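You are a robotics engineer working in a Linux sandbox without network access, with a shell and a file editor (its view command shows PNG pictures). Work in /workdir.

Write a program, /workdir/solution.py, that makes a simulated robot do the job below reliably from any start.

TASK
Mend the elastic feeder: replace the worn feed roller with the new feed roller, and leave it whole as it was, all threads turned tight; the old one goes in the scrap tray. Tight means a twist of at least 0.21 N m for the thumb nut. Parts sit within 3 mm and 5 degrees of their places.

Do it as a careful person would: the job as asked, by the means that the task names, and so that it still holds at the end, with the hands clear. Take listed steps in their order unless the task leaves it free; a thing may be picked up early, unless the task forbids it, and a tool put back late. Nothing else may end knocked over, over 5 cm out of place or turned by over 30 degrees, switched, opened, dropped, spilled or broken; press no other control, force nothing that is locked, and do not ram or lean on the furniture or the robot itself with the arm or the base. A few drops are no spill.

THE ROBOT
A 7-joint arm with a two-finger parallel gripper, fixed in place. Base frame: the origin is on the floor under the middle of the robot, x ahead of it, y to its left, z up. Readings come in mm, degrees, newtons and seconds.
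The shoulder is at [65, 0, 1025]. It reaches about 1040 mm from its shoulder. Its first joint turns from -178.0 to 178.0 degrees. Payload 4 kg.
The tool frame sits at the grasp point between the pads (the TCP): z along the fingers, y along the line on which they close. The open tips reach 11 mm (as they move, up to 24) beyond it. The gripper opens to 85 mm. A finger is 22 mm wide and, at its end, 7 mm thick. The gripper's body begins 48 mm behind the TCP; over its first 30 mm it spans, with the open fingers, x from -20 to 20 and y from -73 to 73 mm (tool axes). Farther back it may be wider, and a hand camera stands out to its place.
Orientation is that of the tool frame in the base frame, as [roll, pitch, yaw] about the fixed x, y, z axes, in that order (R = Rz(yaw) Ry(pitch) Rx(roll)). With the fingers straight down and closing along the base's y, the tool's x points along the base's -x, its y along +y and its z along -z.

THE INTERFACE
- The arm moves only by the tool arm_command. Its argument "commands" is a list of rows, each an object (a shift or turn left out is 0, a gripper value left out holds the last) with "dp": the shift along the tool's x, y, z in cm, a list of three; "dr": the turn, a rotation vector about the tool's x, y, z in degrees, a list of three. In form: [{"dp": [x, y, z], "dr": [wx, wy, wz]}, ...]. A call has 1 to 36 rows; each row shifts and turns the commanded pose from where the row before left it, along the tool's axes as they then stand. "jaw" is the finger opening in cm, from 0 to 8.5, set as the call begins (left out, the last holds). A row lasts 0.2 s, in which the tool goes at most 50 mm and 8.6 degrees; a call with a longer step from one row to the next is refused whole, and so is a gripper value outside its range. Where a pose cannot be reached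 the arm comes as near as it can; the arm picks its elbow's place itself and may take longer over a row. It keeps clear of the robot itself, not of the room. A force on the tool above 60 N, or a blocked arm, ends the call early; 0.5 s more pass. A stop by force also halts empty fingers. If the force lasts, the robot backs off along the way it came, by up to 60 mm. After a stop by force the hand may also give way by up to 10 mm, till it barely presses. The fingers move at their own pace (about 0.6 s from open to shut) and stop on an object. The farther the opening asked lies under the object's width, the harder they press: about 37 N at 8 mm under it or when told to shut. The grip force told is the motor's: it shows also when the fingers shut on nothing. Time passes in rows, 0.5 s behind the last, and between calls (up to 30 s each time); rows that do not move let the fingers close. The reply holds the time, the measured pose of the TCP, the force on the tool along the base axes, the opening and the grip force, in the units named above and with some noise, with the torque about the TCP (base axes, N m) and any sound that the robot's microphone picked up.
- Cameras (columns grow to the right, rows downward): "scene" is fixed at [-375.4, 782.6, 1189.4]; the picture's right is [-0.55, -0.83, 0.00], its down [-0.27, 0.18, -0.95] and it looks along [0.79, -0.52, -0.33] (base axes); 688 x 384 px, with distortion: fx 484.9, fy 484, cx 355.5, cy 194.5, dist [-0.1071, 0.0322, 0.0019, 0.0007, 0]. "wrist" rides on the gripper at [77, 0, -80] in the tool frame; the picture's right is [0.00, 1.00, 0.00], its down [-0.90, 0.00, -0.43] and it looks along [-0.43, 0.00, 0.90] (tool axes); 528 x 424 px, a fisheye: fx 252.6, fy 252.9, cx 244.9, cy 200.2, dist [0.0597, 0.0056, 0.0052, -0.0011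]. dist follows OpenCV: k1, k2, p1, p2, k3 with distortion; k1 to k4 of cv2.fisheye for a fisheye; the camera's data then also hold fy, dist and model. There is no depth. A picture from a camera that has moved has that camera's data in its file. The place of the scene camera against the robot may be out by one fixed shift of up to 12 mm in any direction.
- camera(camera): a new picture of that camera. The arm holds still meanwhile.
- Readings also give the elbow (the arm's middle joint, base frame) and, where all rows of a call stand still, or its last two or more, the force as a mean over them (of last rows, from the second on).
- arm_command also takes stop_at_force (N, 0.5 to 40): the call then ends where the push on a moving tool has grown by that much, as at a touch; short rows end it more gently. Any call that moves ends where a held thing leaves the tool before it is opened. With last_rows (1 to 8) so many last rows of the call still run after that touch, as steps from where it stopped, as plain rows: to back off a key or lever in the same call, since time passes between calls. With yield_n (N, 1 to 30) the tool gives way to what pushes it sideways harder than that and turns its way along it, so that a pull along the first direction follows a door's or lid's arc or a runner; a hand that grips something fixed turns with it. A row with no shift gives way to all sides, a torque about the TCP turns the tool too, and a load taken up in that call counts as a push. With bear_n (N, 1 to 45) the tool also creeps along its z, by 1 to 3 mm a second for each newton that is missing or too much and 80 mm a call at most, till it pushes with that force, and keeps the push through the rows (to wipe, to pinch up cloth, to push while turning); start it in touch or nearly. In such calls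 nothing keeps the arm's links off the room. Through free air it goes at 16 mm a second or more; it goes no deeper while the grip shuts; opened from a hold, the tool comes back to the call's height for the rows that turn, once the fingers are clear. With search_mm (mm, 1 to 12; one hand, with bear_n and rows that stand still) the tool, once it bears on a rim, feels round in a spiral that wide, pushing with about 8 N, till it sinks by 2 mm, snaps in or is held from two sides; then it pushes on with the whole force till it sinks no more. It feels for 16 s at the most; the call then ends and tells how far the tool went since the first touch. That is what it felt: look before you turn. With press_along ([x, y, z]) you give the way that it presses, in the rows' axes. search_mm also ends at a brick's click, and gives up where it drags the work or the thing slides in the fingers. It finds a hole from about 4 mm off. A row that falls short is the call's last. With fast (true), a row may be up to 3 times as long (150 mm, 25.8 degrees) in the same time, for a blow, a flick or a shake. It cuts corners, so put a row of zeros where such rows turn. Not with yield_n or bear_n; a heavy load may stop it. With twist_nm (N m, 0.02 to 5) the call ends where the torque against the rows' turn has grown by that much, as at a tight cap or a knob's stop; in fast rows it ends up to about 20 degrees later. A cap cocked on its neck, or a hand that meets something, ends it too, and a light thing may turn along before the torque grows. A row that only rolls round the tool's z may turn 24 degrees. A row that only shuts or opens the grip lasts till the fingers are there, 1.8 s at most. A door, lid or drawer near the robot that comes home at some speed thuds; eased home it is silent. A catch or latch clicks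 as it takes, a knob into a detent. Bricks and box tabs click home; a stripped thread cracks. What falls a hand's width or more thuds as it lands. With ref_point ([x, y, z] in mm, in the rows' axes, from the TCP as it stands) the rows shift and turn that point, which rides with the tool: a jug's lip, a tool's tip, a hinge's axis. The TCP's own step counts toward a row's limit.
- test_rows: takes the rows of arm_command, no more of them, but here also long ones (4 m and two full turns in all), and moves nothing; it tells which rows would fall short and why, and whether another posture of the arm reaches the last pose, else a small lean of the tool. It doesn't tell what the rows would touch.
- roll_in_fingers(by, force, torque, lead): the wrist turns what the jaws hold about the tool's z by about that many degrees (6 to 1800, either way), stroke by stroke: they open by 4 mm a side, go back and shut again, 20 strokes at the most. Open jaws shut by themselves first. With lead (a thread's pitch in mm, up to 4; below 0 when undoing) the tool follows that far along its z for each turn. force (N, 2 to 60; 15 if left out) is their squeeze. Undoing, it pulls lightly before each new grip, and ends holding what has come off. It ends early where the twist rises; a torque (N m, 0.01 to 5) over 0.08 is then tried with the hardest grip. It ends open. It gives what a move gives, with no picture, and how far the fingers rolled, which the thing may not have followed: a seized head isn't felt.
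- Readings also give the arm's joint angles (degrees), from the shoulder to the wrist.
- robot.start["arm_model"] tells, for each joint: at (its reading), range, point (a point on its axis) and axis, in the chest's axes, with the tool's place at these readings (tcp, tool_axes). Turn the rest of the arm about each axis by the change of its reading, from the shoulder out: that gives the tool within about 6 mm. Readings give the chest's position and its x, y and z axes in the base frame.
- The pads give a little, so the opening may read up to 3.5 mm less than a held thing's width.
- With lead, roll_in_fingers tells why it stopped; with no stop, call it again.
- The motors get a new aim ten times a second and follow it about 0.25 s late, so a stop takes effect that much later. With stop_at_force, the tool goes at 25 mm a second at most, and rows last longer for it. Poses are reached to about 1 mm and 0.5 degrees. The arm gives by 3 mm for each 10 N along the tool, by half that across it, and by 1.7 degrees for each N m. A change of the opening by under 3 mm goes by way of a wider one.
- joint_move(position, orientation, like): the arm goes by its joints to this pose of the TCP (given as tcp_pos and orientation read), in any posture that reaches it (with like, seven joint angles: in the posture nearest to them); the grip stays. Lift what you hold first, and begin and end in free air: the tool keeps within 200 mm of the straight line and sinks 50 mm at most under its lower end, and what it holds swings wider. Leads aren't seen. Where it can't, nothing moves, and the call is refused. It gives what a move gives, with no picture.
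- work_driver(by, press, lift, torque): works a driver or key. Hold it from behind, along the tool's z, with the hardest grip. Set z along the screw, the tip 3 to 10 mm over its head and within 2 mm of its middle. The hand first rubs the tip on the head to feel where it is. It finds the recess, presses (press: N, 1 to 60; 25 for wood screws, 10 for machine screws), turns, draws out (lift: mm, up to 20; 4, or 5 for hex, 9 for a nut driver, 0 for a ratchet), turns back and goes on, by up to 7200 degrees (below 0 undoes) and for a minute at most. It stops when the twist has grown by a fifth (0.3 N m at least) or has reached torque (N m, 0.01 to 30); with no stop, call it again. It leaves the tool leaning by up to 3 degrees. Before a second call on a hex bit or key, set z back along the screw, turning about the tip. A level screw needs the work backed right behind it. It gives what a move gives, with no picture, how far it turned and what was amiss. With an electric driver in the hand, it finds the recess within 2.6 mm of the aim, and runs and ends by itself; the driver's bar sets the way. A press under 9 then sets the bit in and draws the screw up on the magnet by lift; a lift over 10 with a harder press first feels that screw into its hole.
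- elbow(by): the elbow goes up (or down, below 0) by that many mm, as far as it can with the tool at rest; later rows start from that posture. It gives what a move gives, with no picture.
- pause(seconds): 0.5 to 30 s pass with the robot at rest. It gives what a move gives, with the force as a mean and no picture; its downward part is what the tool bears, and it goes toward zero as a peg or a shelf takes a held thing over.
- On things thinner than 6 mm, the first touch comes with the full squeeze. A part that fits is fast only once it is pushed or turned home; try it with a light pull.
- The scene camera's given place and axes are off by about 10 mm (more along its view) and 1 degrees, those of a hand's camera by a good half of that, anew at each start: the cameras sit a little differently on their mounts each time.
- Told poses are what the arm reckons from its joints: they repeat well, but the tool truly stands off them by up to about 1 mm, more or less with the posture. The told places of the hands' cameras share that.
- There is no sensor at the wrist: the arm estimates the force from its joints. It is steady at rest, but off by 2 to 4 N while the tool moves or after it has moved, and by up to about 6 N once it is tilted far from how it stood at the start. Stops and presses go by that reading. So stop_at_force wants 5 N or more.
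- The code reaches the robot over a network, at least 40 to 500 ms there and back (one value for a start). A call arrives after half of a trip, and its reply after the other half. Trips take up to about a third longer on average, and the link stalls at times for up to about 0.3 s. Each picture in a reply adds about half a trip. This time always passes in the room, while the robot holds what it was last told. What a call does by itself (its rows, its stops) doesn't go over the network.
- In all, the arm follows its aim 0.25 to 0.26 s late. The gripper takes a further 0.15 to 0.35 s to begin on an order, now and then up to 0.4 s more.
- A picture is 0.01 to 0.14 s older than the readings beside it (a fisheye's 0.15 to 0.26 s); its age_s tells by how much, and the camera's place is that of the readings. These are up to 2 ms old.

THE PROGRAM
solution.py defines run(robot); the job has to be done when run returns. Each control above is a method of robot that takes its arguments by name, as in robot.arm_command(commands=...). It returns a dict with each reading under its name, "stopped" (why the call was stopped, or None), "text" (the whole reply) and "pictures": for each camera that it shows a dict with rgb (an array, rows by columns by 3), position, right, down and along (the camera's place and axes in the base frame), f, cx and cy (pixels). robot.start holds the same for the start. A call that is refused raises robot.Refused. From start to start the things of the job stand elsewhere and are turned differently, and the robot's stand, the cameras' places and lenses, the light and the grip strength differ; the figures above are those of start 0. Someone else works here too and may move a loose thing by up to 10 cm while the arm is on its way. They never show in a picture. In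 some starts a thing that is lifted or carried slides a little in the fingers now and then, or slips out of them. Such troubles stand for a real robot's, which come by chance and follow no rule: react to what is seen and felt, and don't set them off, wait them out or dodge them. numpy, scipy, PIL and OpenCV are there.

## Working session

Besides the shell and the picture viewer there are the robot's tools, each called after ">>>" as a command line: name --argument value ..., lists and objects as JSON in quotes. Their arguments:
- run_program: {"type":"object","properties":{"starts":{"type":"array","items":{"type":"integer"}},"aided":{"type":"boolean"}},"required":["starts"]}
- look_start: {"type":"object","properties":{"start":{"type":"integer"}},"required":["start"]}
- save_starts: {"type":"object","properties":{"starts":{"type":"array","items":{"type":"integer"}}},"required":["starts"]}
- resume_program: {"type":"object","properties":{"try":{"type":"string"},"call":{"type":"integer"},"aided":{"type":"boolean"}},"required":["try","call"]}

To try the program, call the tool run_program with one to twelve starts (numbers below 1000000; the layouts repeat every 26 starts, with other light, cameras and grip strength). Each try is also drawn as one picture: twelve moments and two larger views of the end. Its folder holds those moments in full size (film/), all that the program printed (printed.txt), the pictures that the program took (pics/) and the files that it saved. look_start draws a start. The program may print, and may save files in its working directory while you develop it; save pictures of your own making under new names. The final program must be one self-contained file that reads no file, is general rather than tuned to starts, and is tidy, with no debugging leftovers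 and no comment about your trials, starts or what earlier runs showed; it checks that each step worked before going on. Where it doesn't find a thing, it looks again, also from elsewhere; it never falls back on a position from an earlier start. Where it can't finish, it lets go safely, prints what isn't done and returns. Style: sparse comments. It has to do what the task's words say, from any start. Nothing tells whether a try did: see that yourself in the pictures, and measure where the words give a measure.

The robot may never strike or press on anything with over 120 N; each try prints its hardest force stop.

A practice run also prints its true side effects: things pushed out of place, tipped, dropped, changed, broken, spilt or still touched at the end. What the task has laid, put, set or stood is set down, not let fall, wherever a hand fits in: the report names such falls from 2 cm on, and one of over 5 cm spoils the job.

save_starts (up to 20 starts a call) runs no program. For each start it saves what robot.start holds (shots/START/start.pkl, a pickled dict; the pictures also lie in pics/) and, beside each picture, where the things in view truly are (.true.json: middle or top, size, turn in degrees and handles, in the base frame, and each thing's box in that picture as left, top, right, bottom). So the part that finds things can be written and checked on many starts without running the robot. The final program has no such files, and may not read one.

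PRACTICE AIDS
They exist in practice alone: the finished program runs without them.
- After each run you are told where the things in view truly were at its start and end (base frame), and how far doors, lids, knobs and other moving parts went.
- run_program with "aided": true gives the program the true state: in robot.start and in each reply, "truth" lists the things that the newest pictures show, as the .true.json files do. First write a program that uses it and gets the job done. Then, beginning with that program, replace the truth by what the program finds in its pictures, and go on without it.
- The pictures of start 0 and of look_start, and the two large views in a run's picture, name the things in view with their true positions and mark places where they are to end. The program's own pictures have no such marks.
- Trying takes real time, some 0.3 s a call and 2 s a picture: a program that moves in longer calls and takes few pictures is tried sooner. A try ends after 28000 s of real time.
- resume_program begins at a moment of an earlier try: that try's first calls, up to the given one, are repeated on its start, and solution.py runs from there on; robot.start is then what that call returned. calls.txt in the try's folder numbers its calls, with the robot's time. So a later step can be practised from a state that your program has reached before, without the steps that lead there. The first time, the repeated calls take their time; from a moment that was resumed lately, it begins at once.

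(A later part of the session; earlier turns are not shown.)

```bash
cd /workdir; cat src/a_geometry.py src/b_vision.py src/c_feeder.py
```

```text
"""Replaces the worn feed roller of the elastic feeder. Lengths in mm, angles in degrees."""
from functools import partial
from itertools import chain, islice

import cv2
import numpy as np
from scipy import ndimage
from scipy.optimize import least_squares
from scipy.spatial.transform import Rotation

UP = np.array([0.0, 0.0, 1.0])
inv = np.linalg.inv
norm = np.linalg.norm

SHOULDER = np.array([60.0, 0.0, 1025.0])
ARM_LENGTH, HAND_LENGTH = 735.0, 309.5
REACH = 705.0           # from the shoulder's axis, with the fingers straight down
DOWN = np.diag([1.0, -1.0, -1.0, 1.0])


class Failed(Exception):
    """The job cannot be finished."""


class Mishap(Exception):
    """A step went wrong and may be tried again."""


class Blocked(Mishap):
    """The hand was stopped on its way."""


# ---------------------------------------------------------------- poses (4 x 4)

def pose(shift=(0, 0, 0), turn=(0, 0, 0)):
    m = np.eye(4)
    m[:3, :3] = Rotation.from_rotvec(turn, degrees=True).as_matrix()
    m[:3, 3] = shift
    return m


def upright(place, yaw):
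    return pose(place, (0, 0, yaw))


def apply(m, points):
    return points @ m[:3, :3].T + m[:3, 3]


def turn_of(m):
    return Rotation.from_matrix(m[:3, :3]).as_rotvec(degrees=True)


def yaw_of(m):
    return np.degrees(np.arctan2(m[1, 0], m[0, 0]))


def raised(m, by):
    return pose(UP * by) @ m


def tilt_of(m):
    return np.degrees(np.arccos(min(1.0, abs(m[2, 2]))))


def wrap(angle, period=360):
    return (angle + period / 2) % period - period / 2


def heading(angle):
    return np.array([np.cos(np.radians(angle)), np.sin(np.radians(angle)), 0.0])


def gap(a, b):
    return np.hypot(a[0] - b[0], a[1] - b[1])


def azimuth(place):
    return np.degrees(np.arctan2(place[..., 1] - SHOULDER[1], place[..., 0] - SHOULDER[0]))


def finger_reach(opening):
    return np.interp(opening, [0, 30, 40, 52.5, 65, 85], [24.3, 23.9, 22.8, 20.8, 18.1, 11.3])


# ---------------------------------------------------------------- shapes
# An edge is an array of (point, tangent); a solid is (centre, half sizes, is it round).

def ring(radius, z, u=0.0, count=None):
    a = np.linspace(0, 2 * np.pi, count or max(20, int(radius * 2.4)), endpoint=False)
    c, s, o = np.cos(a), np.sin(a), 0 * a
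    return np.stack([np.c_[u + radius * c, radius * s, o + z], np.c_[-s, c, o]], 1)


def rim(a, b, z, corner, v=0.0):
    sides = []
    for s in (-1, 1):
        sides += [[(x, v + s * b, z), (-s, 0, 0)] for x in np.linspace(corner - a, a - corner, int(a / 2))]
        sides += [[(s * a, v + y, z), (0, s, 0)] for y in np.linspace(corner - b, b - corner, int(b / 1.5))]
    return np.array(sides, float)


def teeth(z):
    return np.concatenate([ring(21.7, z, count=48)[::2], ring(19.3, z, count=48)[1::2]])


def rod(radius, low, high, u=0.0):
    return np.array([u, 0, (low + high) / 2]), np.array([radius, radius, (high - low) / 2]), True


def block(low, high):
    return np.add(low, high) / 2, np.abs(np.subtract(high, low)) / 2, False


def hand_solids(opening):
    y, tip = opening / 2, finger_reach(opening)
    solids = [block((-22, -45, -100), (22, 45, -53))]
    for s in (-1, 1):
        solids += [block((-12.5, s * (y - 0.7), tip - 42), (12.5, s * (y + 10), tip + 1.5)),
                   block((-15, s * (y + 4), tip - 50), (15, s * (y + 24), tip - 26)),
                   block((-19, s * max(y - 8, 14), -60), (19, s * 80, tip - 43))]
    return solids


def hidden(points, eye, solids):
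    """Which points lie behind one of the solids, seen from the eye."""
    ray = eye - points
    ray[np.abs(ray) < 1e-6] = 1e-6
    out = np.zeros(len(points), bool)
    for centre, half, is_round in solids:
        p = points - centre
        t0, t1 = (-half - p) / ray, (half - p) / ray
        enter, leave = np.minimum(t0, t1).max(1), np.maximum(t0, t1).min(1)
        if is_round:
            a, b = (ray[:, :2] ** 2).sum(1), (p[:, :2] * ray[:, :2]).sum(1)
            root = np.sqrt(np.maximum(b * b - a * ((p[:, :2] ** 2).sum(1) - half[0] ** 2), 0))
            enter, leave = np.maximum(enter, (-b - root) / a), np.minimum(leave, (-b + root) / a)
        out |= np.minimum(leave, 1) > np.maximum(enter, 0) + 1e-6
    return out


class Kind:
    """A flat-topped thing, with its origin in the middle of its underside.

    top: the edges of its top face, the outline first; foot: the lower outline of its wall;
    bite: how far above its underside the finger tips hold it; pitch: the turn that leaves it alike;
    hub: the radius and height of the boss that it stands on.
    """

    def __init__(self, size, colour, top, foot=None, bite=1.5, pitch=None, hub=(0.0, 0.0)):
        self.length, self.width, self.height = size
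        self.round = self.length == self.width
        self.colour, self.top, self.foot, self.pitch = colour, top, foot, pitch
        self.hub_radius, self.hub = hub
        face = (ring(self.width / 2, 0, count=32) if self.round else top[0])[:, 0] * (1, 1, 0)
        self.corners = np.r_[face + UP * self.hub, face + UP * self.height]
        half = np.array([self.length / 2 + 1, self.width / 2 + 1, self.height / 2 - 0.6])
        self.solids = [(UP * self.height / 2, half, self.round)]
        self.bite, self.depth = bite, bite + finger_reach(self.width)

    def inverted(self):
        top = [ring(self.width / 2 - 0.2, self.height - self.hub), ring(self.hub_radius, self.height), ring(4.3, self.height)]
        return Kind((self.length, self.width, self.height), self.colour, top, ring(self.width / 2 - 0.4, 0, count=len(top[0])))


def plate(colour, post_hole):
    holes = np.concatenate([ring(post_hole if abs(u) > 50 else 4.6, 8, u) for u in (-78, -20.5, 20.5, 78)])
    return Kind((190, 52, 8), colour, [rim(95, 26, 8, 7), holes], rim(95, 26, 0, 7), 1.0, 180)


def roller(colour):
    return Kind((40, 40, 30), colour, [ring(19.75, 30), ring(10.7, 30.6), ring(4.3, 30)], bite=17.0)


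WHEEL = Kind((44, 44, 18), 'red', [ring(21.7, 18), ring(4.4, 18)], ring(21.5, 3.6, count=52), 2.0, hub=(8.8, 3.6))
NUT = Kind((30, 30, 15), 'brass', [ring(15, 14.9), ring(4.35, 14.8)], ring(14.8, 4.8, count=36), 2.0, hub=(8.0, 4.8))
GEAR = Kind((40, 40, 12), 'pale', [teeth(12), ring(4.15, 12)], pitch=15)
TOP_PLATE, BEARING_PLATE = plate('green', 4.6), plate('pale', 7.2)
NEW_ROLLER, WORN_ROLLER, PINCH_ROLLER = roller('black'), roller('brown'), roller('red')
BASE = Kind((200, 112, 16), 'green', [rim(99.9, 55.8, 15.7, 4), rim(85.3, 9.15, 16.2, 2, -43)],
            rim(99.9, 55.8, 0.8, 4), pitch=360)
TRAY = Kind((120, 100, 32), 'yellow', [rim(60, 50, 32, 9)], rim(60, 50, 0, 9), pitch=180)
SHAFTS = [rod(4, 16, 101, -20.5), rod(4, 16, 79, 20.5)] + [
    rod(r, 16, z, u) for u in (-78, 78) for r, z in ((12, 50), (7, 73), (4, 96))]


# ---------------------------------------------------------------- vision

# How far a pose may be off along x, y and z, and about them.
FLAT, TIPPED = (4, 4, 0.4, 0.3, 0.3, 4), (6, 6, 6, 12, 12, 4)
ON_SHAFT, IN_FINGERS = (0.7, 0.7, 3, 1, 1, 0.4), (6, 0.4, 6, 0.2, 5, 1)


def tints(rgb):
    rgb = rgb + 6.0
    return np.log(rgb[..., 0] / rgb[..., 1]), np.log(rgb[..., 2] / rgb[..., 1]), rgb.max(-1)


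def balanced(rgb):
    """The picture without its colour cast, judged by the blue mat."""
    red, blue, light = tints(cv2.GaussianBlur(rgb, (0, 0), 1.5)[::3, ::3])
    mat = (red < -0.12) & (blue - red > 0.25) & (light > 40)
    if mat.mean() < 0.04:
        return rgb
    cast = np.clip([np.median(red[mat]) + 0.46, 0, np.median(blue[mat]) - 0.15], -0.15, 0.15)
    return rgb * np.exp(-cast).astype(np.float32)


class View:
    """A picture, with the camera's pose and the hand that stands in it."""

    def __init__(self, picture, camera, tool=None, opening=85.0):
        self.picture, self.camera, self.tool, self.opening = picture, camera, tool, opening
        self.rgb = balanced(cv2.GaussianBlur(picture['rgb'].astype(np.float32), (0, 0), 0.7))

    def project(self, points, camera=None):
        pic, k = self.picture, self.picture['dist']
        q = apply(inv(self.camera if camera is None else camera), points)
        if pic.get('model') == 'fisheye':
            r = np.hypot(q[..., 0], q[..., 1]) + 1e-9
            t = np.arctan2(r, q[..., 2])
            scale = t * np.polyval([k[3], k[2], k[1], k[0], 1], t * t) / r
            x, y, inside = q[..., 0] * scale, q[..., 1] * scale, t < 1.12
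        else:
            depth = np.maximum(q[..., 2], 1e-3)
            a, b = q[..., 0] / depth, q[..., 1] / depth
            r2 = np.minimum(a * a + b * b, 2)
            scale = np.polyval([k[4], k[1], k[0], 1], r2)
            x = a * scale + 2 * k[2] * a * b + k[3] * (r2 + 2 * a * a)
            y = b * scale + 2 * k[3] * a * b + k[2] * (r2 + 2 * b * b)
            inside = r2 < 1.2
        uv = np.stack([pic['f'] * x + pic['cx'], pic.get('fy', pic['f']) * y + pic['cy']], -1)
        uv[~inside] = -1000
        return uv

    def sees(self, points, bodies=()):
        """Which points are in the picture and not behind the hand or the (pose, solids) given."""
        flat = points.reshape(-1, 3)
        uv = self.project(flat)
        seen = ((uv > 3) & (uv < np.array(self.rgb.shape[1::-1]) - 4)).all(1)
        if self.tool is not None:
            bodies = [*bodies, (self.tool, hand_solids(self.opening))]
        for m, solids in bodies:
            back = inv(m)
            seen[seen] = ~hidden(apply(back, flat[seen]), apply(back, self.camera[:3, 3]), solids)
        return seen.reshape(points.shape[:-1])

    def faces(self, plane):
        eye = apply(inv(plane), self.camera[:3, 3])
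        return eye[2] > 0.3 * norm(eye)

    def edges_of(self, kind, place, bodies=()):
        """The kind's edges that show at this place, in its own frame, with the number of each one's group."""
        edges = [*kind.top, *([] if kind.foot is None else [kind.foot])]
        use = [np.ones(len(e), bool) for e in edges]
        if kind.foot is not None:
            ray = apply(inv(place), self.camera[:3, 3]) - kind.foot[:, 0]
            facing = (np.cross(kind.foot[:, 1], UP) * ray).sum(1)
            wall = (kind.top[0][0, 0, 2] - kind.foot[0, 0, 2]) * self.picture['f'] * facing / (ray * ray).sum(1)
            use[0], use[-1] = (wall < 0.5) | (wall > 3.5), wall >= 0.5
        group = np.concatenate([np.full(len(e), i) for i, e in enumerate(edges)])
        edges = np.concatenate(edges)
        use = np.concatenate(use) & self.sees(apply(place, edges[:, 0]), bodies)
        return edges[use], group[use]

    def outline_of(self, kind, place, bodies=()):
        """The edges of the kind's silhouette at this place, in its own frame."""
        uv = self.project(apply(place, kind.corners)).astype(np.float32)
        loop = kind.corners[cv2.convexHull(uv, returnPoints=False)[:, 0]]
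        edges = [(a + t * (b - a), (b - a) / norm(b - a)) for a, b in zip(loop, np.roll(loop, -1, 0)) if norm(b - a) > 0.1
                 for t in np.arange(1.4, norm(b - a), 2.8) / norm(b - a)]
        edges = np.reshape(edges, (-1, 2, 3))
        return edges[self.sees(apply(place, edges[:, 0]), bodies)]

    def sample(self, uv):
        return cv2.remap(self.rgb, uv.astype(np.float32), None, cv2.INTER_LINEAR)

    def edge_shifts(self, uv, normal, reach):
        """For each point the step along its normal to the best edge near by, and its strength."""
        steps = np.arange(-reach - 1, reach + 1.1, 0.5)
        line = uv[:, None] + steps[:, None] * normal[:, None]
        along = normal[:, None, ::-1] * (1, -1)
        profile = sum(self.sample(line + t * along) for t in (-0.8, 0, 0.8)) / 3
        slope = norm(profile[:, 2:] - profile[:, :-2], axis=2)
        left, mid, right = slope[:, :-2], slope[:, 1:-1], slope[:, 2:]
        strength = mid / (profile[:, 2:-2].mean(2) + 30)
        strength = strength / np.hypot(strength, 0.15) * ((mid >= left) & (mid > right))
        best = np.argmax(strength * np.exp(-0.5 * (steps[2:-2] / reach) ** 2), 1)
        at = np.arange(len(uv)), best
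        peak = 0.25 * (left[at] - right[at]) / np.minimum(left[at] - 2 * mid[at] + right[at], -1e-6)
        return steps[2:-2][best] + np.clip(peak, -0.25, 0.25), strength[at]


def colour_mask(rgb, colour):
    red, blue, light = tints(rgb)
    return {'mat': lambda: (red < -0.2) & (blue > 0.05) & (blue < 0.45) & (light > 40),
            'green': lambda: (red < -0.06) & (blue < 0.05) & (blue > -0.4),
            'red': lambda: (red > 0.6) | ((red > 0.3) & (blue > -0.15)),
            'brass': lambda: (blue < -0.45) & (red > 0) & (red < 0.6),
            'yellow': lambda: (blue < -0.6) & (red > 0) & (red < 0.4),
            'pale': lambda: (red > -0.15) & (red < 0.3) & (blue > -0.4) & (blue < 0.2) & (light > 45),
            'brown': lambda: (red > -0.1) & (red < 0.45) & (blue > -0.5) & (red - blue > 0.11) & (light < 210),
            'black': lambda: (np.abs(red) < 0.3) & (np.abs(blue) < 0.3) & (light < 85)}[colour]()


def fit_edges(shots, model, spread, reaches, start=None):
    """Fits model edges to pictures.

    shots: (view, edges in the body's frame); model(x): a (camera, body) pair of poses for each
    shot; spread: how far each parameter may be from zero. Gives x and how well each edge was found.
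    """
    spread = np.asarray(spread, float)
    x = np.zeros(len(spread)) if start is None else start

    def pixels(x, step=0.0):
        return [view.project(apply(body, edges[:, 0] + step * edges[:, 1]), camera)
                for (view, edges), (camera, body) in zip(shots, model(x))]

    for reach in reaches:
        found = []
        for (view, _), uv, ahead in zip(shots, pixels(x), pixels(x, 0.2)):
            normal = (ahead - uv)[:, ::-1] * (1, -1)
            normal /= norm(normal, axis=1, keepdims=True) + 1e-9
            found.append((normal, *view.edge_shifts(uv, normal, reach)))
        normal, shift, strength = map(np.concatenate, zip(*found))
        uv = np.concatenate(pixels(x))
        slopes = np.stack([((np.concatenate(pixels(x + d)) - uv) * normal).sum(1) / 0.01
                           for d in 0.01 * np.eye(len(x))], 1).clip(-50, 50)
        step = np.zeros(len(x))
        for scale in np.geomspace(reach, max(0.6, reach / 4), 5):
            weight = 0.5 * strength ** 2 / (1 + ((shift - slopes @ step) / scale) ** 2) ** 2
            step = np.linalg.solve(slopes.T @ (weight[:, None] * slopes) + np.diag(spread ** -2),
                                   slopes.T @ (weight * shift) - x / spread ** 2)
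        x = x + step
    return x, strength * np.exp(-0.5 * (shift - slopes @ step) ** 2)


def ground_grid(centre, span, step):
    g = np.arange(-span, span + step / 2, step)
    return np.dstack([*np.meshgrid(centre[0] + g, centre[1] + g, indexing='ij'), np.zeros((len(g), len(g)))])


def correlate(image, kernel):
    return cv2.filter2D(image.astype(np.float32), -1, kernel.astype(np.float32), borderType=cv2.BORDER_CONSTANT)


def on_face(kind, x, y):
    if kind.round:
        r = np.hypot(x, y)
        return (r < kind.width / 2 - 2) & (r > (12 if kind.height > 25 else 6))
    inside = (np.abs(x) < kind.length / 2 - 2) & (np.abs(y) < kind.width / 2 - 2)
    return inside & (y > -33) if kind is BASE else inside


def face_maps(view, kind, grid, bodies):
    """The picture laid on a level grid: the grain of its edges (two maps) and the kind's colour."""
    flat = view.sample(view.project(grid))
    seen = cv2.resize(view.sees(grid[::3, ::3], bodies).astype(np.uint8), grid.shape[:2])
    seen = cv2.erode(seen, np.ones((3, 3)))
    dx, dy = (g / (flat.mean(2, keepdims=True) + 30) for g in np.gradient(flat, axis=(0, 1)))
    gain = seen / ((dx * dx + dy * dy).sum(2) + 0.06 ** 2)
    return (gain * (dx * dx - dy * dy).sum(2), gain * (2 * dx * dy).sum(2),
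            colour_mask(flat, kind.colour) * seen + 0.5 * (1 - seen))


def face_score(maps, kind, place, half, step):
    grain = np.zeros((2, 2 * half + 1, 2 * half + 1))
    for edges in kind.top:
        tangent = edges[:, 1] @ place[:3, :3].T
        twice = 2 * np.arctan2(tangent[:, 1], tangent[:, 0])
        cell = tuple(np.round(apply(place, edges[:, 0])[:, :2] / step).astype(int).T + half)
        for kernel, part in zip(grain, (np.cos(twice), np.sin(twice))):
            np.add.at(kernel, cell, -part / len(edges) / len(kind.top))
    local = apply(inv(place), ground_grid((0, 0), half * step, step))
    face = on_face(kind, local[..., 0], local[..., 1])
    edge = sum(correlate(m, cv2.GaussianBlur(k, (0, 0), 0.6)) for m, k in zip(maps, grain))
    return edge * correlate(maps[2], face / face.sum())


def peaks(score, grid, apart, count):
    for _ in range(count):
        if score.max() > 0.08:
            cell = np.unravel_index(score.argmax(), score.shape)
            score = score * (norm(grid - grid[cell], axis=2) >= apart)
            yield cell


def matches(view, items, plane, span, turns, bodies=(), count=3):
    """Poses on the plane, within span of its origin, where the top faces of the (kind, seat) items match the picture."""
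    size = max(abs(seat[0, 3]) + np.hypot(kind.length, 0 if kind.round else kind.width) / 2 for kind, seat in items)
    step = float(np.clip(norm((view.camera - plane)[:3, 3]) / 230, 0.6, 1.6)) * (1 if size < 30 else 1.5)
    half = int(size / step) + 5
    grid = ground_grid((0, 0), span + half * step, step)
    maps = [face_maps(view, kind, apply(plane, grid + UP * (seat[2, 3] + kind.height)), bodies) for kind, seat in items]
    best, best_turn = np.zeros(grid.shape[:2]), np.zeros(grid.shape[:2])
    for turn in turns:
        score = np.mean([face_score(m, kind, upright((0, 0, 0), turn) @ seat, half, step)
                         for m, (kind, seat) in zip(maps, items)], 0)
        best_turn[score > best] = turn
        best = np.maximum(best, score)
    best[norm(grid, axis=2) > span] = 0
    return [plane @ upright(grid[cell], best_turn[cell]) for cell in peaks(best, grid, 6, count)]


def colour_share(view, kind, place, bodies=()):
    face = ground_grid((0, 0), kind.length / 2, kind.width / 16).reshape(-1, 3) + UP * kind.top[0][0, 0, 2]
    face = apply(place, face[on_face(kind, face[:, 0], face[:, 1])])
    face = face[view.sees(face, bodies)]
    return colour_mask(view.sample(view.project(face)[None]), kind.colour).mean() if len(face) > 9 else 0.0


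def settle(views, kind, expected, spread, first, bodies):
    top = pose(UP * kind.height)

    def placed(x):
        return expected @ top @ pose(x[:3], x[3:]) @ inv(top)

    place = first
    offset = inv(expected @ top) @ place @ top
    x = np.r_[offset[:3, 3], turn_of(offset)]
    for reaches in ((5, 4), (3, 2), (2, 1.5, 1.5))[len(views) == 1:]:
        shown = [(view, *view.edges_of(kind, place, bodies)) for view in views if view.faces(place @ top)]
        shots = [(view, edges) for view, edges, _ in shown if len(edges) >= 16]
        if len(shots) < min(len(views), 2):
            return place, 0.0
        x, found = fit_edges(shots, lambda x: [(view.camera, placed(x)) for view, _ in shots], spread, reaches, x)
        place = placed(x)
    group = np.concatenate([group for _, _, group in shown if len(group) >= 16])
    shares = [found[group == i].sum() / max((group == i).sum(), 0.4 * len(e) * len(shots)) for i, e in enumerate(kind.top)]
    return place, np.prod(shares) ** (1 / len(shares)) * np.mean([colour_share(view, kind, place, bodies) for view, _ in shots])


def refine(views, kind, expected, spread, first=None, bodies=()):
    """The pose near the expected one that fits best, starting at first, and how well it fits (0 to 1)."""
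    first = expected if first is None else first
    spread = [*spread[:5], 0.01 if kind.round else spread[5]]

    def at_phase(angle):
        turn = pose(turn=UP * angle)
        return settle(views, kind, expected @ turn, spread, first @ turn, bodies)

    if kind is not GEAR:
        return at_phase(0)
    wave = sum(at_phase(k * kind.pitch / 3)[1] * np.exp(2j * np.pi * k / 3) for k in range(3))
    return at_phase(np.angle(wave) / (2 * np.pi) * kind.pitch)


def sightings(view, kind, expected, span, swing=90, bodies=(), count=3):
    """Things of this kind that lie near the expected pose and in its plane, as (pose, quality)."""
    turns = [-5, 0, 5] if kind is GEAR else [0] if kind.round else np.arange(-swing, swing + 1, 3)
    firsts = matches(view, [(kind, np.eye(4))], expected, span, turns, bodies, count)
    return [refine([view], kind, first, FLAT, bodies=bodies) for first in firsts]


def patches(views, kind, centre, span, bodies, count):
    """Points, level with centre, at which the views agree on a patch of the kind's colour and size."""
    step, scores = 3.0, []
    grid = ground_grid(centre, span, step) + UP * centre[2]
    for view in views:
        colour = colour_mask(view.sample(view.project(grid)), kind.colour)
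        colour[colour] = view.sees(grid[colour], bodies)
        near, round_it = (ndimage.gaussian_filter(colour * 1.0, size * kind.width / step) for size in (0.15, 0.6))
        scores.append(near - round_it)
    return [grid[cell] for cell in peaks(np.sort(scores, 0)[-3:].mean(0), grid, kind.width / 2, count)]


def fit_outline(views, kind, place, bodies, rounds):
    """The pose near the one given, tipped any way, whose silhouette fits the views best, and how well (0 to 1)."""
    middle = pose(UP * kind.height / 2)
    spread = [4, 4, 4, 10, 10, 0.01 if kind.round else 10]

    def placed(x):
        return place @ middle @ pose(x[:3], x[3:]) @ inv(middle)

    for reaches in rounds:
        shots = [(view, edges) for view in views for edges in [view.outline_of(kind, place, bodies)] if len(edges) > 12]
        if len(shots) < 2:
            return place, 0.0
        x, found = fit_edges(shots, lambda x: [(view.camera, placed(x)) for view, _ in shots], spread, reaches)
        place = placed(x)
    inner = [view.project(apply(place, edges[:, 0] * 0.7 + middle[:3, 3] * 0.3)) for view, edges in shots]
    colour = np.concatenate([colour_mask(view.sample(uv[None]), kind.colour)[0] for (view, _), uv in zip(shots, inner)])
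    return place, found.mean() * np.sqrt(colour.mean())


def tumbled(views, kind, middle, bodies):
    """A round thing that lies any way up about this middle, as (pose, quality)."""
    tips = [(0, 0), *((45, yaw) for yaw in range(0, 360, 60)), *((90, yaw) for yaw in range(0, 180, 30))]
    firsts = [upright(middle, yaw) @ pose(turn=(0, tilt, 0)) @ pose(-UP * (kind.height + kind.hub) / 2) for tilt, yaw in tips]
    rough = sorted((fit_outline(views, kind, first, bodies, [(6, 4), (4, 3)]) for first in firsts), key=lambda s: -s[1])
    return best_of(fit_outline(views, kind, place, bodies, [(3, 2), (2, 2), (2, 1.5)]) for place, _ in rough[:3])


def ranked(found, least):
    """The distinct poses among the (pose, quality) found that are good enough, the best first."""
    while best_of(found)[1] > least:
        place = best_of(found)[0]
        found = [entry for entry in found if gap(entry[0][:3, 3], place[:3, 3]) > 20]
        yield place


def best_of(found):
    return max(found, key=lambda entry: entry[1], default=(None, 0.0))


# ---------------------------------------------------------------- the feeder

class Part:
    """On its shaft a part is rise above its seat; off it, rise is None and place is its pose.

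    A round one that lies tipped by tilt, toward the x of its place, has the place that it would have if righted.
    """

    def __init__(self, name, kind, seat=None, rise=0.0):
        self.name, self.kind, self.seat, self.rise = name, kind, seat, rise
        self.place, self.tilt, self.hand_yaw, self.fell = None, 0.0, None, False

    @property
    def seated(self):
        return self.rise == 0


class Feeder:
    """Its frame has x along the plates and the origin on the bench, under the middle of the base."""

    def __init__(self):
        self.pose = None
        self.wheel = Part('hand wheel', WHEEL, pose((-20.5, 0, 81)))
        self.nuts = [Part('thumb nut', NUT, pose((u, 0, 81))) for u in (-78, 78)]
        self.top = Part('top plate', TOP_PLATE, pose((0, 0, 73)))
        self.gears = [Part('gear', GEAR, upright((u, 0, 58), yaw)) for u, yaw in ((-20.5, 0), (20.5, 7.5))]
        self.bearing = Part('bearing plate', BEARING_PLATE, pose((0, 0, 50)))
        self.worn = Part('worn feed roller', WORN_ROLLER, pose((-20.5, 0, 16)))
        self.new = Part('new feed roller', NEW_ROLLER, pose((-20.5, 0, 16)), None)
        self.stack = [self.wheel, *self.nuts, self.top, *self.gears, self.bearing]
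        self.parts = [*self.stack, self.worn, self.new]

    def items(self):
        fixed = [(BASE, np.eye(4)), (PINCH_ROLLER, pose((20.5, 0, 16)))]
        return fixed + [(part.kind, part.seat) for part in self.parts if part.seated]

    def bodies(self, at, without=None):
        return [(at, SHAFTS)] + [(at @ seat, kind.solids) for kind, seat in self.items() if seat is not without]

    def place_of(self, part):
        return part.place if part.rise is None else self.pose @ part.seat @ pose(UP * part.rise)

    def record(self, part, place):
        kind, tilt = part.kind, tilt_of(place)
        part.rise, part.tilt = None, tilt if tilt > (12 if kind.round else 4) else 0.0
        if tilt > 1.5 and (kind.round or not part.tilt):
            axis, half = place[:3, 2] * np.sign(place[2, 2]), UP * kind.height / 2
            yaw = np.degrees(np.arctan2(axis[1], axis[0])) if kind.round else yaw_of(place)
            place = upright(apply(place, half) - half, yaw)
        height = place[2, 3] - self.pose[2, 3]
        part.place = raised(place, -height) if height < 3 and not part.tilt else place
        if part.seat is not None and not part.tilt:
            offset = inv(self.pose @ part.seat) @ place
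            if norm(offset[:2, 3]) < 2.5 and (kind.round or abs(wrap(yaw_of(offset), 180)) < 3):
                part.rise = offset[2, 3] if offset[2, 3] > 2.5 else 0.0

    def admits(self, tool, opening):
        """Whether the fingers can come down to this pose from above."""
        y, tip = opening / 2, finger_reach(opening)
        points = apply(tool, np.array([(x, side * (y + out), tip - 26 * (out > 12)) for x in np.linspace(-16, 16, 6)
                                       for out in (-2, 5, 12, 18, 24) for side in (-1, 1)]))
        return not any(hidden(apply(inv(m), points), UP * 1e5, solids).any() for m, solids in self.bodies(self.pose))

    def shelves(self, point=None):
        """The heights of the bench, the base and the plates; with a point, of those under it."""
        u, v, _ = (0, 0, 0) if point is None else np.abs(apply(inv(self.pose), point))
        return [0.0] + [seat[2, 3] + kind.height for kind, seat in self.items()
                        if not kind.round and u < kind.length / 2 and v < kind.width / 2]

    def ramps(self):
        """Poses of a plate that leans on the base's edge, or from the base on what stands on it."""
        upper = (26, 58) if self.bearing.seated else (20, 46)
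        for (v, z), rolls in (((56, 16), (20, 30, 42)), (upper, (45, 57, 70))):
            for side in (0, 180):
                for roll in rolls:
                    yield self.pose @ pose(turn=UP * side) @ pose((0, v, z), (-roll, 0, 0)) @ pose((0, 15, 0))

    def edges(self, view, at, bodies=()):
        items, found = self.items(), []
        for kind, seat in items:
            if kind is not GEAR:
                others = [(at @ s, k.solids) for k, s in items if s is not seat]
                edges = view.edges_of(kind, at @ seat, [(at, SHAFTS), *others, *bodies])[0]
                edges[:, 0] += seat[:3, 3]
                found.append(edges)
        return np.concatenate(found)

    def fit(self, view, at, bodies=(), rise=0.01):
        """The pose near the one given that fits the picture best, and how well it fits (0 to 1)."""
        for reaches in ((6, 4, 3), (2, 1.5, 1.5)):
            edges = self.edges(view, at, bodies)
            if len(edges) < 30:
                return at, 0.0
            x, found = fit_edges([(view, edges)], lambda x: [(view.camera, at @ upright(x[:3], x[3]))],
                                 [4, 4, rise, 2], reaches)
            at = at @ upright(x[:3], x[3])
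        return at, agreement(edges, found)

    def search(self, view, centre, span, yaws, bodies=(), rise=0.01):
        items = self.items()
        plates = [seat[2, 3] for kind, seat in items if not kind.round and kind is not BASE]
        showing = [(kind, seat) for kind, seat in items if kind is BASE or seat[2, 3] >= max(plates, default=0)]
        return best_of(self.fit(view, at, bodies, rise) for at in matches(view, showing, pose(centre), span, yaws, bodies))


def agreement(edges, found):
    """The share found of the lengthwise or of the crosswise edges, whichever is less."""
    weights = edges[:, 1, :2] ** 2
    return (found @ weights / np.maximum(weights.sum(0), 15)).min()
```

```bash
cd /workdir; cat src/d_bench.py src/e_arm.py src/f_setup.py
```

```text
# ---------------------------------------------------------------- room on the bench
# Room is reckoned in discs about the tool: (x, y, radius, height over the bench).

LEANS = (35, -55)       # the hand's lean before and after a quarter turn of a part; its camera goes down first
LEANING_HAND = [(-220, 0, 50, 80), (-280, 0, 50, 115), (-160, 0, 50, 45), (-100, 0, 50, 25), (-45, 0, 65, 25),
                (60, 0, 55, 25), (125, 0, 45, 25), (170, 0, 50, 115)]
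UPPER_HAND = [(0, 0, 55, 115), (0, -56, 24, 115), (0, 56, 24, 115), (80, 0, 32, 115)]


def hand_discs(width):
    discs = [(0, 0, 50, 80), (40, 0, 24, 45), (80, 0, 32, 80)]
    for s in (-1, 1):
        discs += [(0, s * (width / 2 + 10), 13, 5), (0, s * (width / 2 + 20), 16, 25), (0, s * 56, 24, 45)]
    return discs


def part_discs(kind, height=0):
    if kind.round:
        return [(0, 0, kind.width / 2, height)]
    r = kind.width / 4
    return [(x, y, r + 2, height) for x in np.linspace(r - kind.length / 2, kind.length / 2 - r, 8) for y in (-r, r)]


def extent(kind, place, extra=0.0):
    return place, kind.length / 2 + extra, kind.width / 2 + extra, kind.height


def depth_in(cells):
    """How deep each cell lies in the region, in cells; below zero outside it."""
    return ndimage.distance_transform_edt(cells) - ndimage.distance_transform_edt(~cells) + 0.5 - cells


def broad(cells, radius):
    """What is left of a region without its parts narrower than the radius, with a margin."""
    return ndimage.distance_transform_edt(ndimage.distance_transform_edt(cells) <= radius) < radius + 4


def hull(cells, square=False):
    points = np.argwhere(cells)[:, ::-1].astype(np.int32)
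    outline = cv2.boxPoints(cv2.minAreaRect(points)).astype(np.int32) if square else cv2.convexHull(points)
    return cv2.fillConvexPoly(np.zeros(cells.shape, np.uint8), outline, 1) > 0


class Bench:
    """The space over the bench counts as free where a camera has seen the mat through it; higher up, only over the mat."""
    STEP, SPAN = 5.0, 800.0

    def __init__(self, centre, views):
        self.level = centre[2]
        self.grid = ground_grid(centre, self.SPAN, self.STEP) + UP * self.level
        self.radius = norm((self.grid - SHOULDER)[..., :2], axis=2)
        self.free = {height: np.zeros(self.radius.shape, bool) for height in (0, 5, 25, 45, 80)}
        for view in views:
            mat = colour_mask(cv2.GaussianBlur(view.rgb, (0, 0), 1.3), 'mat').astype(np.uint8)
            mat, below = cv2.morphologyEx(mat, cv2.MORPH_OPEN, np.ones((3, 3))), False
            for height, free in self.free.items():
                points = self.grid + UP * height
                clear = cv2.remap(mat, view.project(points).astype(np.float32), None, cv2.INTER_NEAREST) > 0
                clear[clear] = view.sees(points[clear])
                free |= clear | below
                below = free
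        labels, _ = ndimage.label(ndimage.binary_opening(self.free[0]))
        mat = hull(labels == np.bincount(labels[labels > 0], minlength=2)[1:].argmax() + 1)
        self.inside = depth_in(mat) * self.STEP
        flat = ~broad(~self.free[0], 38 / self.STEP)    # small patches are prints on the mat
        self.printed = ~self.free[0] & flat
        aisle = hull(mat | (self.radius < 150)) & (depth_in(hull(mat, square=True)) < 4)
        self.free[115] = self.free[0].copy()
        for height, free in self.free.items():
            free[:] = free | aisle if height else free
            free |= flat & ~broad(~free, 38 / self.STEP)
        self.free[0] &= mat

    def read(self, chart, points):
        cells = (points - self.grid[0, 0])[..., :2].reshape(-1, 2) / self.STEP
        return ndimage.map_coordinates(chart, cells.T, order=1, mode='nearest').reshape(points.shape[:-1])

    def holds(self, point):
        return self.read(self.inside, point) > -25

    def under(self, place, length, width):
        local = apply(inv(place), self.grid)
        return (np.abs(local[..., 0]) < length) & (np.abs(local[..., 1]) < width)

    def mark(self, thing, free):
        place, length, width, top = thing
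        cells = self.under(place, length, width)
        self.printed[cells] = False
        for height, layer in self.free.items():
            if free or height < top:
                layer[cells & ((self.inside > 0) | (height > 0))] = free

    def room(self, things):
        """For each height the distance to the nearest obstacle, these things included."""
        taken = [(self.under(place, length, width), top) for place, length, width, top in things]
        return {height: depth_in(free & ~np.any([cells for cells, top in taken if top > height], 0)) * self.STEP
                for height, free in self.free.items()}

    def margins(self, room, points, yaw, discs):
        return np.array([self.read(room[height], points + heading(yaw) * x + heading(yaw + 90) * y) - radius
                         for x, y, radius, height in discs])

    def crowding(self, room, points, yaw, discs):
        """A cost, like a detour in mm, for discs that come close to obstacles."""
        margins = self.margins(room, points, yaw, discs) - [[8 * (disc[3] >= 80)] for disc in discs]
        return np.maximum(16 - margins.min(0), 0) ** 2 + 300 * np.maximum(4 - margins, 0).sum(0)

    def spot(self, kind, things, near, yaw, leans=()):
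        """A free place for a part and the hand round it, near the point given and turned about as given."""
        room = self.room(things)
        cells = (room[0] > 10) & (self.radius > 300) & (self.radius < REACH - 8)
        points = self.grid[cells]
        if not len(points):
            raise Failed('there is no room on the bench')
        way = self.read(room[115], np.linspace(near, points, 8)).min(0)
        cost = norm(points - near, axis=1) + 200 * (way < 115) + 2 * np.maximum(80 - self.inside[cells], 0)
        if kind.round:
            cost += 150 * (depth_in(self.printed)[cells] * self.STEP > -kind.width / 2)
        discs = [*hand_discs(kind.width), *part_discs(kind), *part_discs(kind, 115), *(LEANING_HAND if leans else [])]
        options = []
        for turn in range(-180, 180, 15):
            total = (cost + 0.3 * abs(turn) + self.crowding(room, points, yaw + turn, discs)
                     + 1e5 * (np.abs(wrap(yaw + turn - azimuth(points))) > 140))
            for lean in leans:
                wrist = apply(upright(UP * 30, yaw + turn) @ pose(turn=(0, lean, 0)), UP * HAND_LENGTH) + points
                span = norm(wrist - SHOULDER, axis=1)
                total += 1e5 * ((span < 340) | (span > ARM_LENGTH - 35))
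            options.append((upright(points[total.argmin()], yaw + turn), -total.min()))
        return best_of(options)[0]

    def passable(self, way, discs):
        room = self.room([])
        return all(self.margins(room, tool[None, :3, 3], yaw_of(tool), UPPER_HAND + discs).min() > 0 for tool in way)

    def open_near(self, point, yaw):
        """The nearest point over which the hand has room at carrying height."""
        points = point + ground_grid((0, 0), 140, 10).reshape(-1, 3)
        margins = self.margins(self.room([]), points, yaw, UPPER_HAND).min(0)
        return points[np.argmin(norm(points - point, axis=1) + 20 * np.maximum(3 - margins, 0))]

    def way_out(self, point):
        """The direction from the point in which the most room is to be found higher up."""
        room, angles = self.room([])[115], np.arange(-150, 151, 15) + azimuth(point)
        return max(angles, key=lambda angle: self.read(room, point + np.outer([20, 40, 60], heading(angle))).sum())


# ---------------------------------------------------------------- the arm

STILL = {'dp': [0, 0, 0], 'dr': [0, 0, 0]}


def hand(place, yaw, lean=0.0):
    """The tool with the fingers down, leaning outward as asked or as far as it takes to reach the place."""
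    for angle in lean + np.array(sorted(np.arange(-20, 40, 0.5), key=abs)):
        tool = pose(place, np.cross(heading(azimuth(place)), UP) * angle) @ upright((0, 0, 0), yaw) @ DOWN
        if 255 < norm(apply(tool, -UP * HAND_LENGTH) - SHOULDER) < ARM_LENGTH - 6:
            return tool
    raise Failed('a place is out of reach')


def lean_and_yaw(tool):
    axis = np.cross(tool[:3, 2], UP)
    lean = axis * np.degrees(np.arctan2(norm(axis), -tool[2, 2])) / (norm(axis) + 1e-12)
    return lean, yaw_of(pose(turn=-lean) @ tool)


def within_wrist(place, yaw, limit):
    """The yaw, or the nearest one that is no farther than the limit from straight outward."""
    return azimuth(place) + np.clip(wrap(yaw - azimuth(place)), -limit, limit)


def tool_pose(reply):
    return pose(reply['tcp_pos'], Rotation.from_euler('xyz', reply['orientation'], degrees=True).as_rotvec(degrees=True))


def camera_pose(picture):
    axes = np.array([picture['right'], picture['down'], picture['along']]).T
    return pose(picture['position'], Rotation.from_matrix(axes).as_rotvec(degrees=True))


class Arm:
    """Keeps track of the commanded pose (aim), on which all rows build, and of the least width of what it holds."""

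    def __init__(self, robot):
        self.robot, self.holding = robot, None
        self.note(robot.start, True)
        self.mount = inv(self.tool) @ camera_pose(robot.start['pictures']['wrist'])

    def note(self, reply, anew=False):
        self.reply, self.tool, self.width = reply, tool_pose(reply), reply['gripper_width']
        self.stopped, self.wrist = reply.get('stopped') or '', reply['joint angles'][6]
        anew = anew or any(words in reply.get('text', '') for words in ('now the measured one', 'out of reach'))
        lost = self.holding is not None and self.width < self.holding
        if anew or lost:
            self.aim = self.tool
        if lost:
            self.holding = None
            raise Mishap('it slipped from the fingers')
        if 'left the tool' in self.stopped:
            raise Mishap('it slid in the fingers')
        return anew

    def look(self):
        picture = self.robot.camera(camera='wrist')['pictures']['wrist']
        return View(picture, self.tool @ self.mount, self.tool, self.width)

    def way(self, target, step):
        """Poses from the aim to the target, turning the way round that the last joint allows."""
        (lean, yaw), (end_lean, end_yaw) = lean_and_yaw(self.aim), lean_and_yaw(target)
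        start, end = self.aim[:3, 3], target[:3, 3]
        sweep = azimuth(end) - azimuth(start)
        swing = wrap(end_yaw - yaw - sweep + self.wrist) - self.wrist + sweep
        count = int(np.ceil(max(norm(end - start) / step, (abs(swing) + norm(end_lean - lean)) / 8.4, 1)))
        return [pose(start + t * (end - start), lean + t * (end_lean - lean)) @ pose(turn=UP * (yaw + t * swing)) @ DOWN
                for t in np.linspace(0, 1, count + 1)]

    def go(self, target, step=40.0, wait=0, rest=0, **options):
        """Straight to the target; tells whether the rows ran to their end."""
        way = self.way(target, step)
        moves = [inv(a) @ b for a, b in zip(way, way[1:])]
        rows = [{'dp': (m[:3, 3] / 10).tolist(), 'dr': turn_of(m).tolist()} for m in moves]
        rows, line = [STILL] * wait + rows + [STILL] * rest, target[:3, 3] - way[0][:3, 3]
        for first in range(0, len(rows), 36):
            if self.note(self.robot.arm_command(commands=rows[first:first + 36], **options)):
                return False
            if self.stopped:
                share = np.clip((self.tool - way[0])[:3, 3] @ line / max(line @ line, 1e-6), 0, 1)
                self.aim = way[round(share * len(moves))].copy()
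                self.aim[:3, 3] = way[0][:3, 3] + share * line
                return False
        self.aim = target
        return True

    def move(self, target, rest=2, **options):
        """Through free air, making sure that the tool arrives."""
        for _ in range(3):
            self.go(target, rest=rest, **options)
            error = inv(target) @ self.tool
            if norm(error[:3, 3]) < 1.4 and norm(turn_of(error)) < 0.7:
                return
            if norm(self.reply['wrist_force']) > 25 or 'force' in self.stopped:
                raise Blocked('the arm met something')
            self.aim = self.tool
        if norm(error[:3, 3]) > 5:
            raise Mishap('the arm did not get to its place')

    def swing(self, to):
        """By the joints, round the shoulder at its height, to a pose from which the camera looks over the bench."""
        start = azimuth(self.tool[:3, 3])
        for angle in np.linspace(start, to, int(abs(to - start) / 75) + 2)[1:]:
            target = hand(SHOULDER + heading(angle) * 400, angle, 14)
            turn = Rotation.from_matrix(target[:3, :3]).as_euler('xyz', degrees=True)
            try:
                self.note(self.robot.joint_move(position=target[:3, 3].tolist(), orientation=turn.tolist(),
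                                                like=[float(angle), 15, 0, 85, 0, 65, 0]))
                self.aim = target
            except self.robot.Refused:
                self.go(target, stop_at_force=15)
        self.move(target)

    def lift_elbow(self):
        self.note(self.robot.elbow(by=250))

    def jaws(self, opening):
        self.holding = None
        self.note(self.robot.arm_command(commands=[STILL], jaw=opening / 10))

    def grip(self, width, least=None):
        self.jaws(0 if least else width - 9)
        if not (least or width - 4) < self.width < width + 4:
            raise Mishap('the fingers did not close on it')
        self.holding = least or self.width - 4

    def roll(self, angle, advance=0.0, **options):
        """Rolls about the fingers and goes along them, after a wait for the jaws."""
        count = int(np.ceil(abs(angle) / 23.9))
        rows = [STILL] * 3 + [{'dp': [0, 0, advance / count / 10], 'dr': [0, 0, angle / count]}] * count
        self.aim = self.aim @ pose(UP * advance, UP * angle)
        reply = self.robot.arm_command(commands=rows, **options)
        self.note(reply, bool(reply['stopped']))

    def feel_down(self):
        """Feels round for the way in, then pushes down as far as it goes."""
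        down = (-self.aim[2, :3]).tolist()
        self.note(self.robot.arm_command(commands=[STILL] * 2, bear_n=6, search_mm=4, press_along=down), True)

    def tighten(self, torque, lead):
        self.note(self.robot.roll_in_fingers(by=720, force=15, torque=torque, lead=lead), True)
        return 'rose to the torque' in self.stopped


# ---------------------------------------------------------------- getting to know the bench

USUAL_BENCH = 700.0     # only where the search for the bench's height begins
BESIDE_WHEEL = 32.0     # along the top plate, where the fingers have room


def mat_azimuth(picture):
    view = View(picture, camera_pose(picture))
    grid = ground_grid(SHOULDER, 1400, 10) + UP * USUAL_BENCH
    labels, count = ndimage.label(ndimage.binary_opening(colour_mask(view.sample(view.project(grid)), 'mat')))
    return azimuth(grid[labels == np.bincount(labels[labels > 0]).argmax()].mean(0)) if count else 0.0


def survey(arm, angles):
    """Wide views from these directions, from the height of the shoulder."""
    if arm.aim[2, 3] < SHOULDER[2] - 10:
        arm.move(hand(np.r_[arm.aim[:2, 3], SHOULDER[2]], yaw_of(arm.aim)), rest=0)
    for angle in angles:
        arm.swing(float(np.clip(wrap(angle), -170, 170)))
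        yield arm.look()


def sight_feeder(feeder, view, level):
    """Looks for the hand wheel, then for the whole feeder round it."""
    wheel = feeder.wheel.seat[2, 3]
    found = sightings(view, WHEEL, pose(np.r_[view.camera[:2, 3], level + wheel]), 480)
    places = [place[:3, 3] - UP * wheel for place, quality in sorted(found, key=lambda s: -s[1])[:2] if quality > 0.3]
    return best_of(feeder.search(view, place, 30, np.arange(0, 360, 4), rise=10) for place in places)


def find_feeder(arm, feeder, middle):
    """Sets the feeder's rough pose and gives the wide views taken."""
    side = np.sign(azimuth(arm.tool[:3, 3]) - middle) or 1
    views = []
    for turns in ((30, 0, -30), (-60, 60), (100, 140), (-100, -140)):
        new = list(survey(arm, middle + side * np.array(turns)))
        views += new
        for change in (0, -40, 40, -80, 80):
            for view in reversed(new):
                feeder.pose, quality = sight_feeder(feeder, view, USUAL_BENCH + change)
                if quality > 0.48:
                    return views
    raise Failed('the feeder is not to be seen')


def along_feeder(feeder):
    """The turn from the feeder's yaw to that of a hand which closes across the plates."""
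    return 180 * (abs(wrap(yaw_of(feeder.pose) - azimuth(feeder.pose[:3, 3]))) > 90)


def fit_mount(arm, feeder, views, seen):
    """Fits the camera's place on the hand and the feeder's pose to the views; gives the worst view's quality."""
    mount, start = arm.mount, feeder.pose
    corners = np.array([(u, v, z) for u in (-90, 90) for v, z in ((-56, 16), (56, 16), (0, 96))], float)
    targets = [view.project(apply(at, corners)) for view, at in zip(views, seen)]
    spread = np.array([8, 8, 8, 1, 1, 1, 20, 20, 0.01, 4])

    def model(x):
        return [(view.tool @ mount @ pose(x[:3], x[3:6]), start @ upright(x[6:9], x[9])) for view in views]

    def misfit(x):
        pixels = [view.project(apply(at, corners), camera) for view, (camera, at) in zip(views, model(x))]
        return np.r_[np.clip(np.ravel(pixels) - np.ravel(targets), -60, 60), x / spread]

    x = least_squares(misfit, np.zeros(10), loss='soft_l1', x_scale=spread).x
    for reaches in ((5, 4, 3), (2, 2, 1.5)):
        shots = []
        for view, (camera, at) in zip(views, model(x)):
            view.camera = camera
            shots.append((view, feeder.edges(view, at)))
        x, found = fit_edges(shots, model, spread, reaches, x)
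    arm.mount, feeder.pose = mount @ pose(x[:3], x[3:6]), start @ upright(x[6:9], x[9])
    for view in views:
        view.camera = view.tool @ arm.mount
    shares = np.split(found, np.cumsum([len(edges) for _, edges in shots]))
    return min(agreement(edges, share) for (_, edges), share in zip(shots, shares))


def close_views(arm, feeder):
    """Views of the feeder from several sides, and where it seems to be in each."""
    views, seen = [], []
    arm.move(hand(np.r_[feeder.pose[:2, 3], SHOULDER[2]], yaw_of(feeder.pose) + along_feeder(feeder)), rest=0)
    for back, aside, height, turn in ((40, 0, 230, 0), (0, 0, 165, -75), (20, 70, 190, 0), (20, -70, 190, 0), (0, 0, 165, 75)):
        facing = upright(feeder.pose[:3, 3], yaw_of(feeder.pose) + along_feeder(feeder) + turn)
        arm.move(hand(apply(facing, np.array([-back, aside, height])), yaw_of(facing)), rest=3)
        view = arm.look()
        at, quality = feeder.search(view, feeder.pose[:3, 3], 30, yaw_of(feeder.pose) + np.arange(-6, 7, 2), rise=10)
        if quality < 0.45:
            at, quality = sight_feeder(feeder, view, feeder.pose[2, 3])
            views, seen = ([], []) if quality > 0.45 else (views, seen)
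        if quality > 0.45:
            feeder.pose = at
            views.append(view)
            seen.append(at)
    return views, seen


def calibrate(arm, feeder):
    """Measures the camera's mount, the feeder's pose and, by a touch on the top plate, the bench's height."""
    for _ in range(3):
        views, seen = close_views(arm, feeder)
        if len(views) < 4 or fit_mount(arm, feeder, views, seen) < 0.42:
            continue
        plate = feeder.top.seat[2, 3] + TOP_PLATE.height + finger_reach(0)
        touch = hand(apply(feeder.pose, np.array([BESIDE_WHEEL, 0, plate])), yaw_of(feeder.pose) + along_feeder(feeder))
        arm.move(raised(touch, 55))
        if feeder.fit(arm.look(), feeder.pose)[1] < 0.42:
            arm.move(raised(touch, 80))
            continue
        reached = arm.go(raised(touch, -30), step=2.5, stop_at_force=6)
        error = arm.tool[2, 3] - touch[2, 3] + 0.4
        arm.move(raised(touch, 55 + max(error, 0)))
        if not reached and abs(error) < 25:
            arm.mount, feeder.pose = pose(-UP * error) @ arm.mount, raised(feeder.pose, error)
            for view in views:
                view.camera = view.tool @ arm.mount
            fit_mount(arm, feeder, views, [feeder.pose] * len(views))
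            return views
    raise Failed('the feeder cannot be measured')
```

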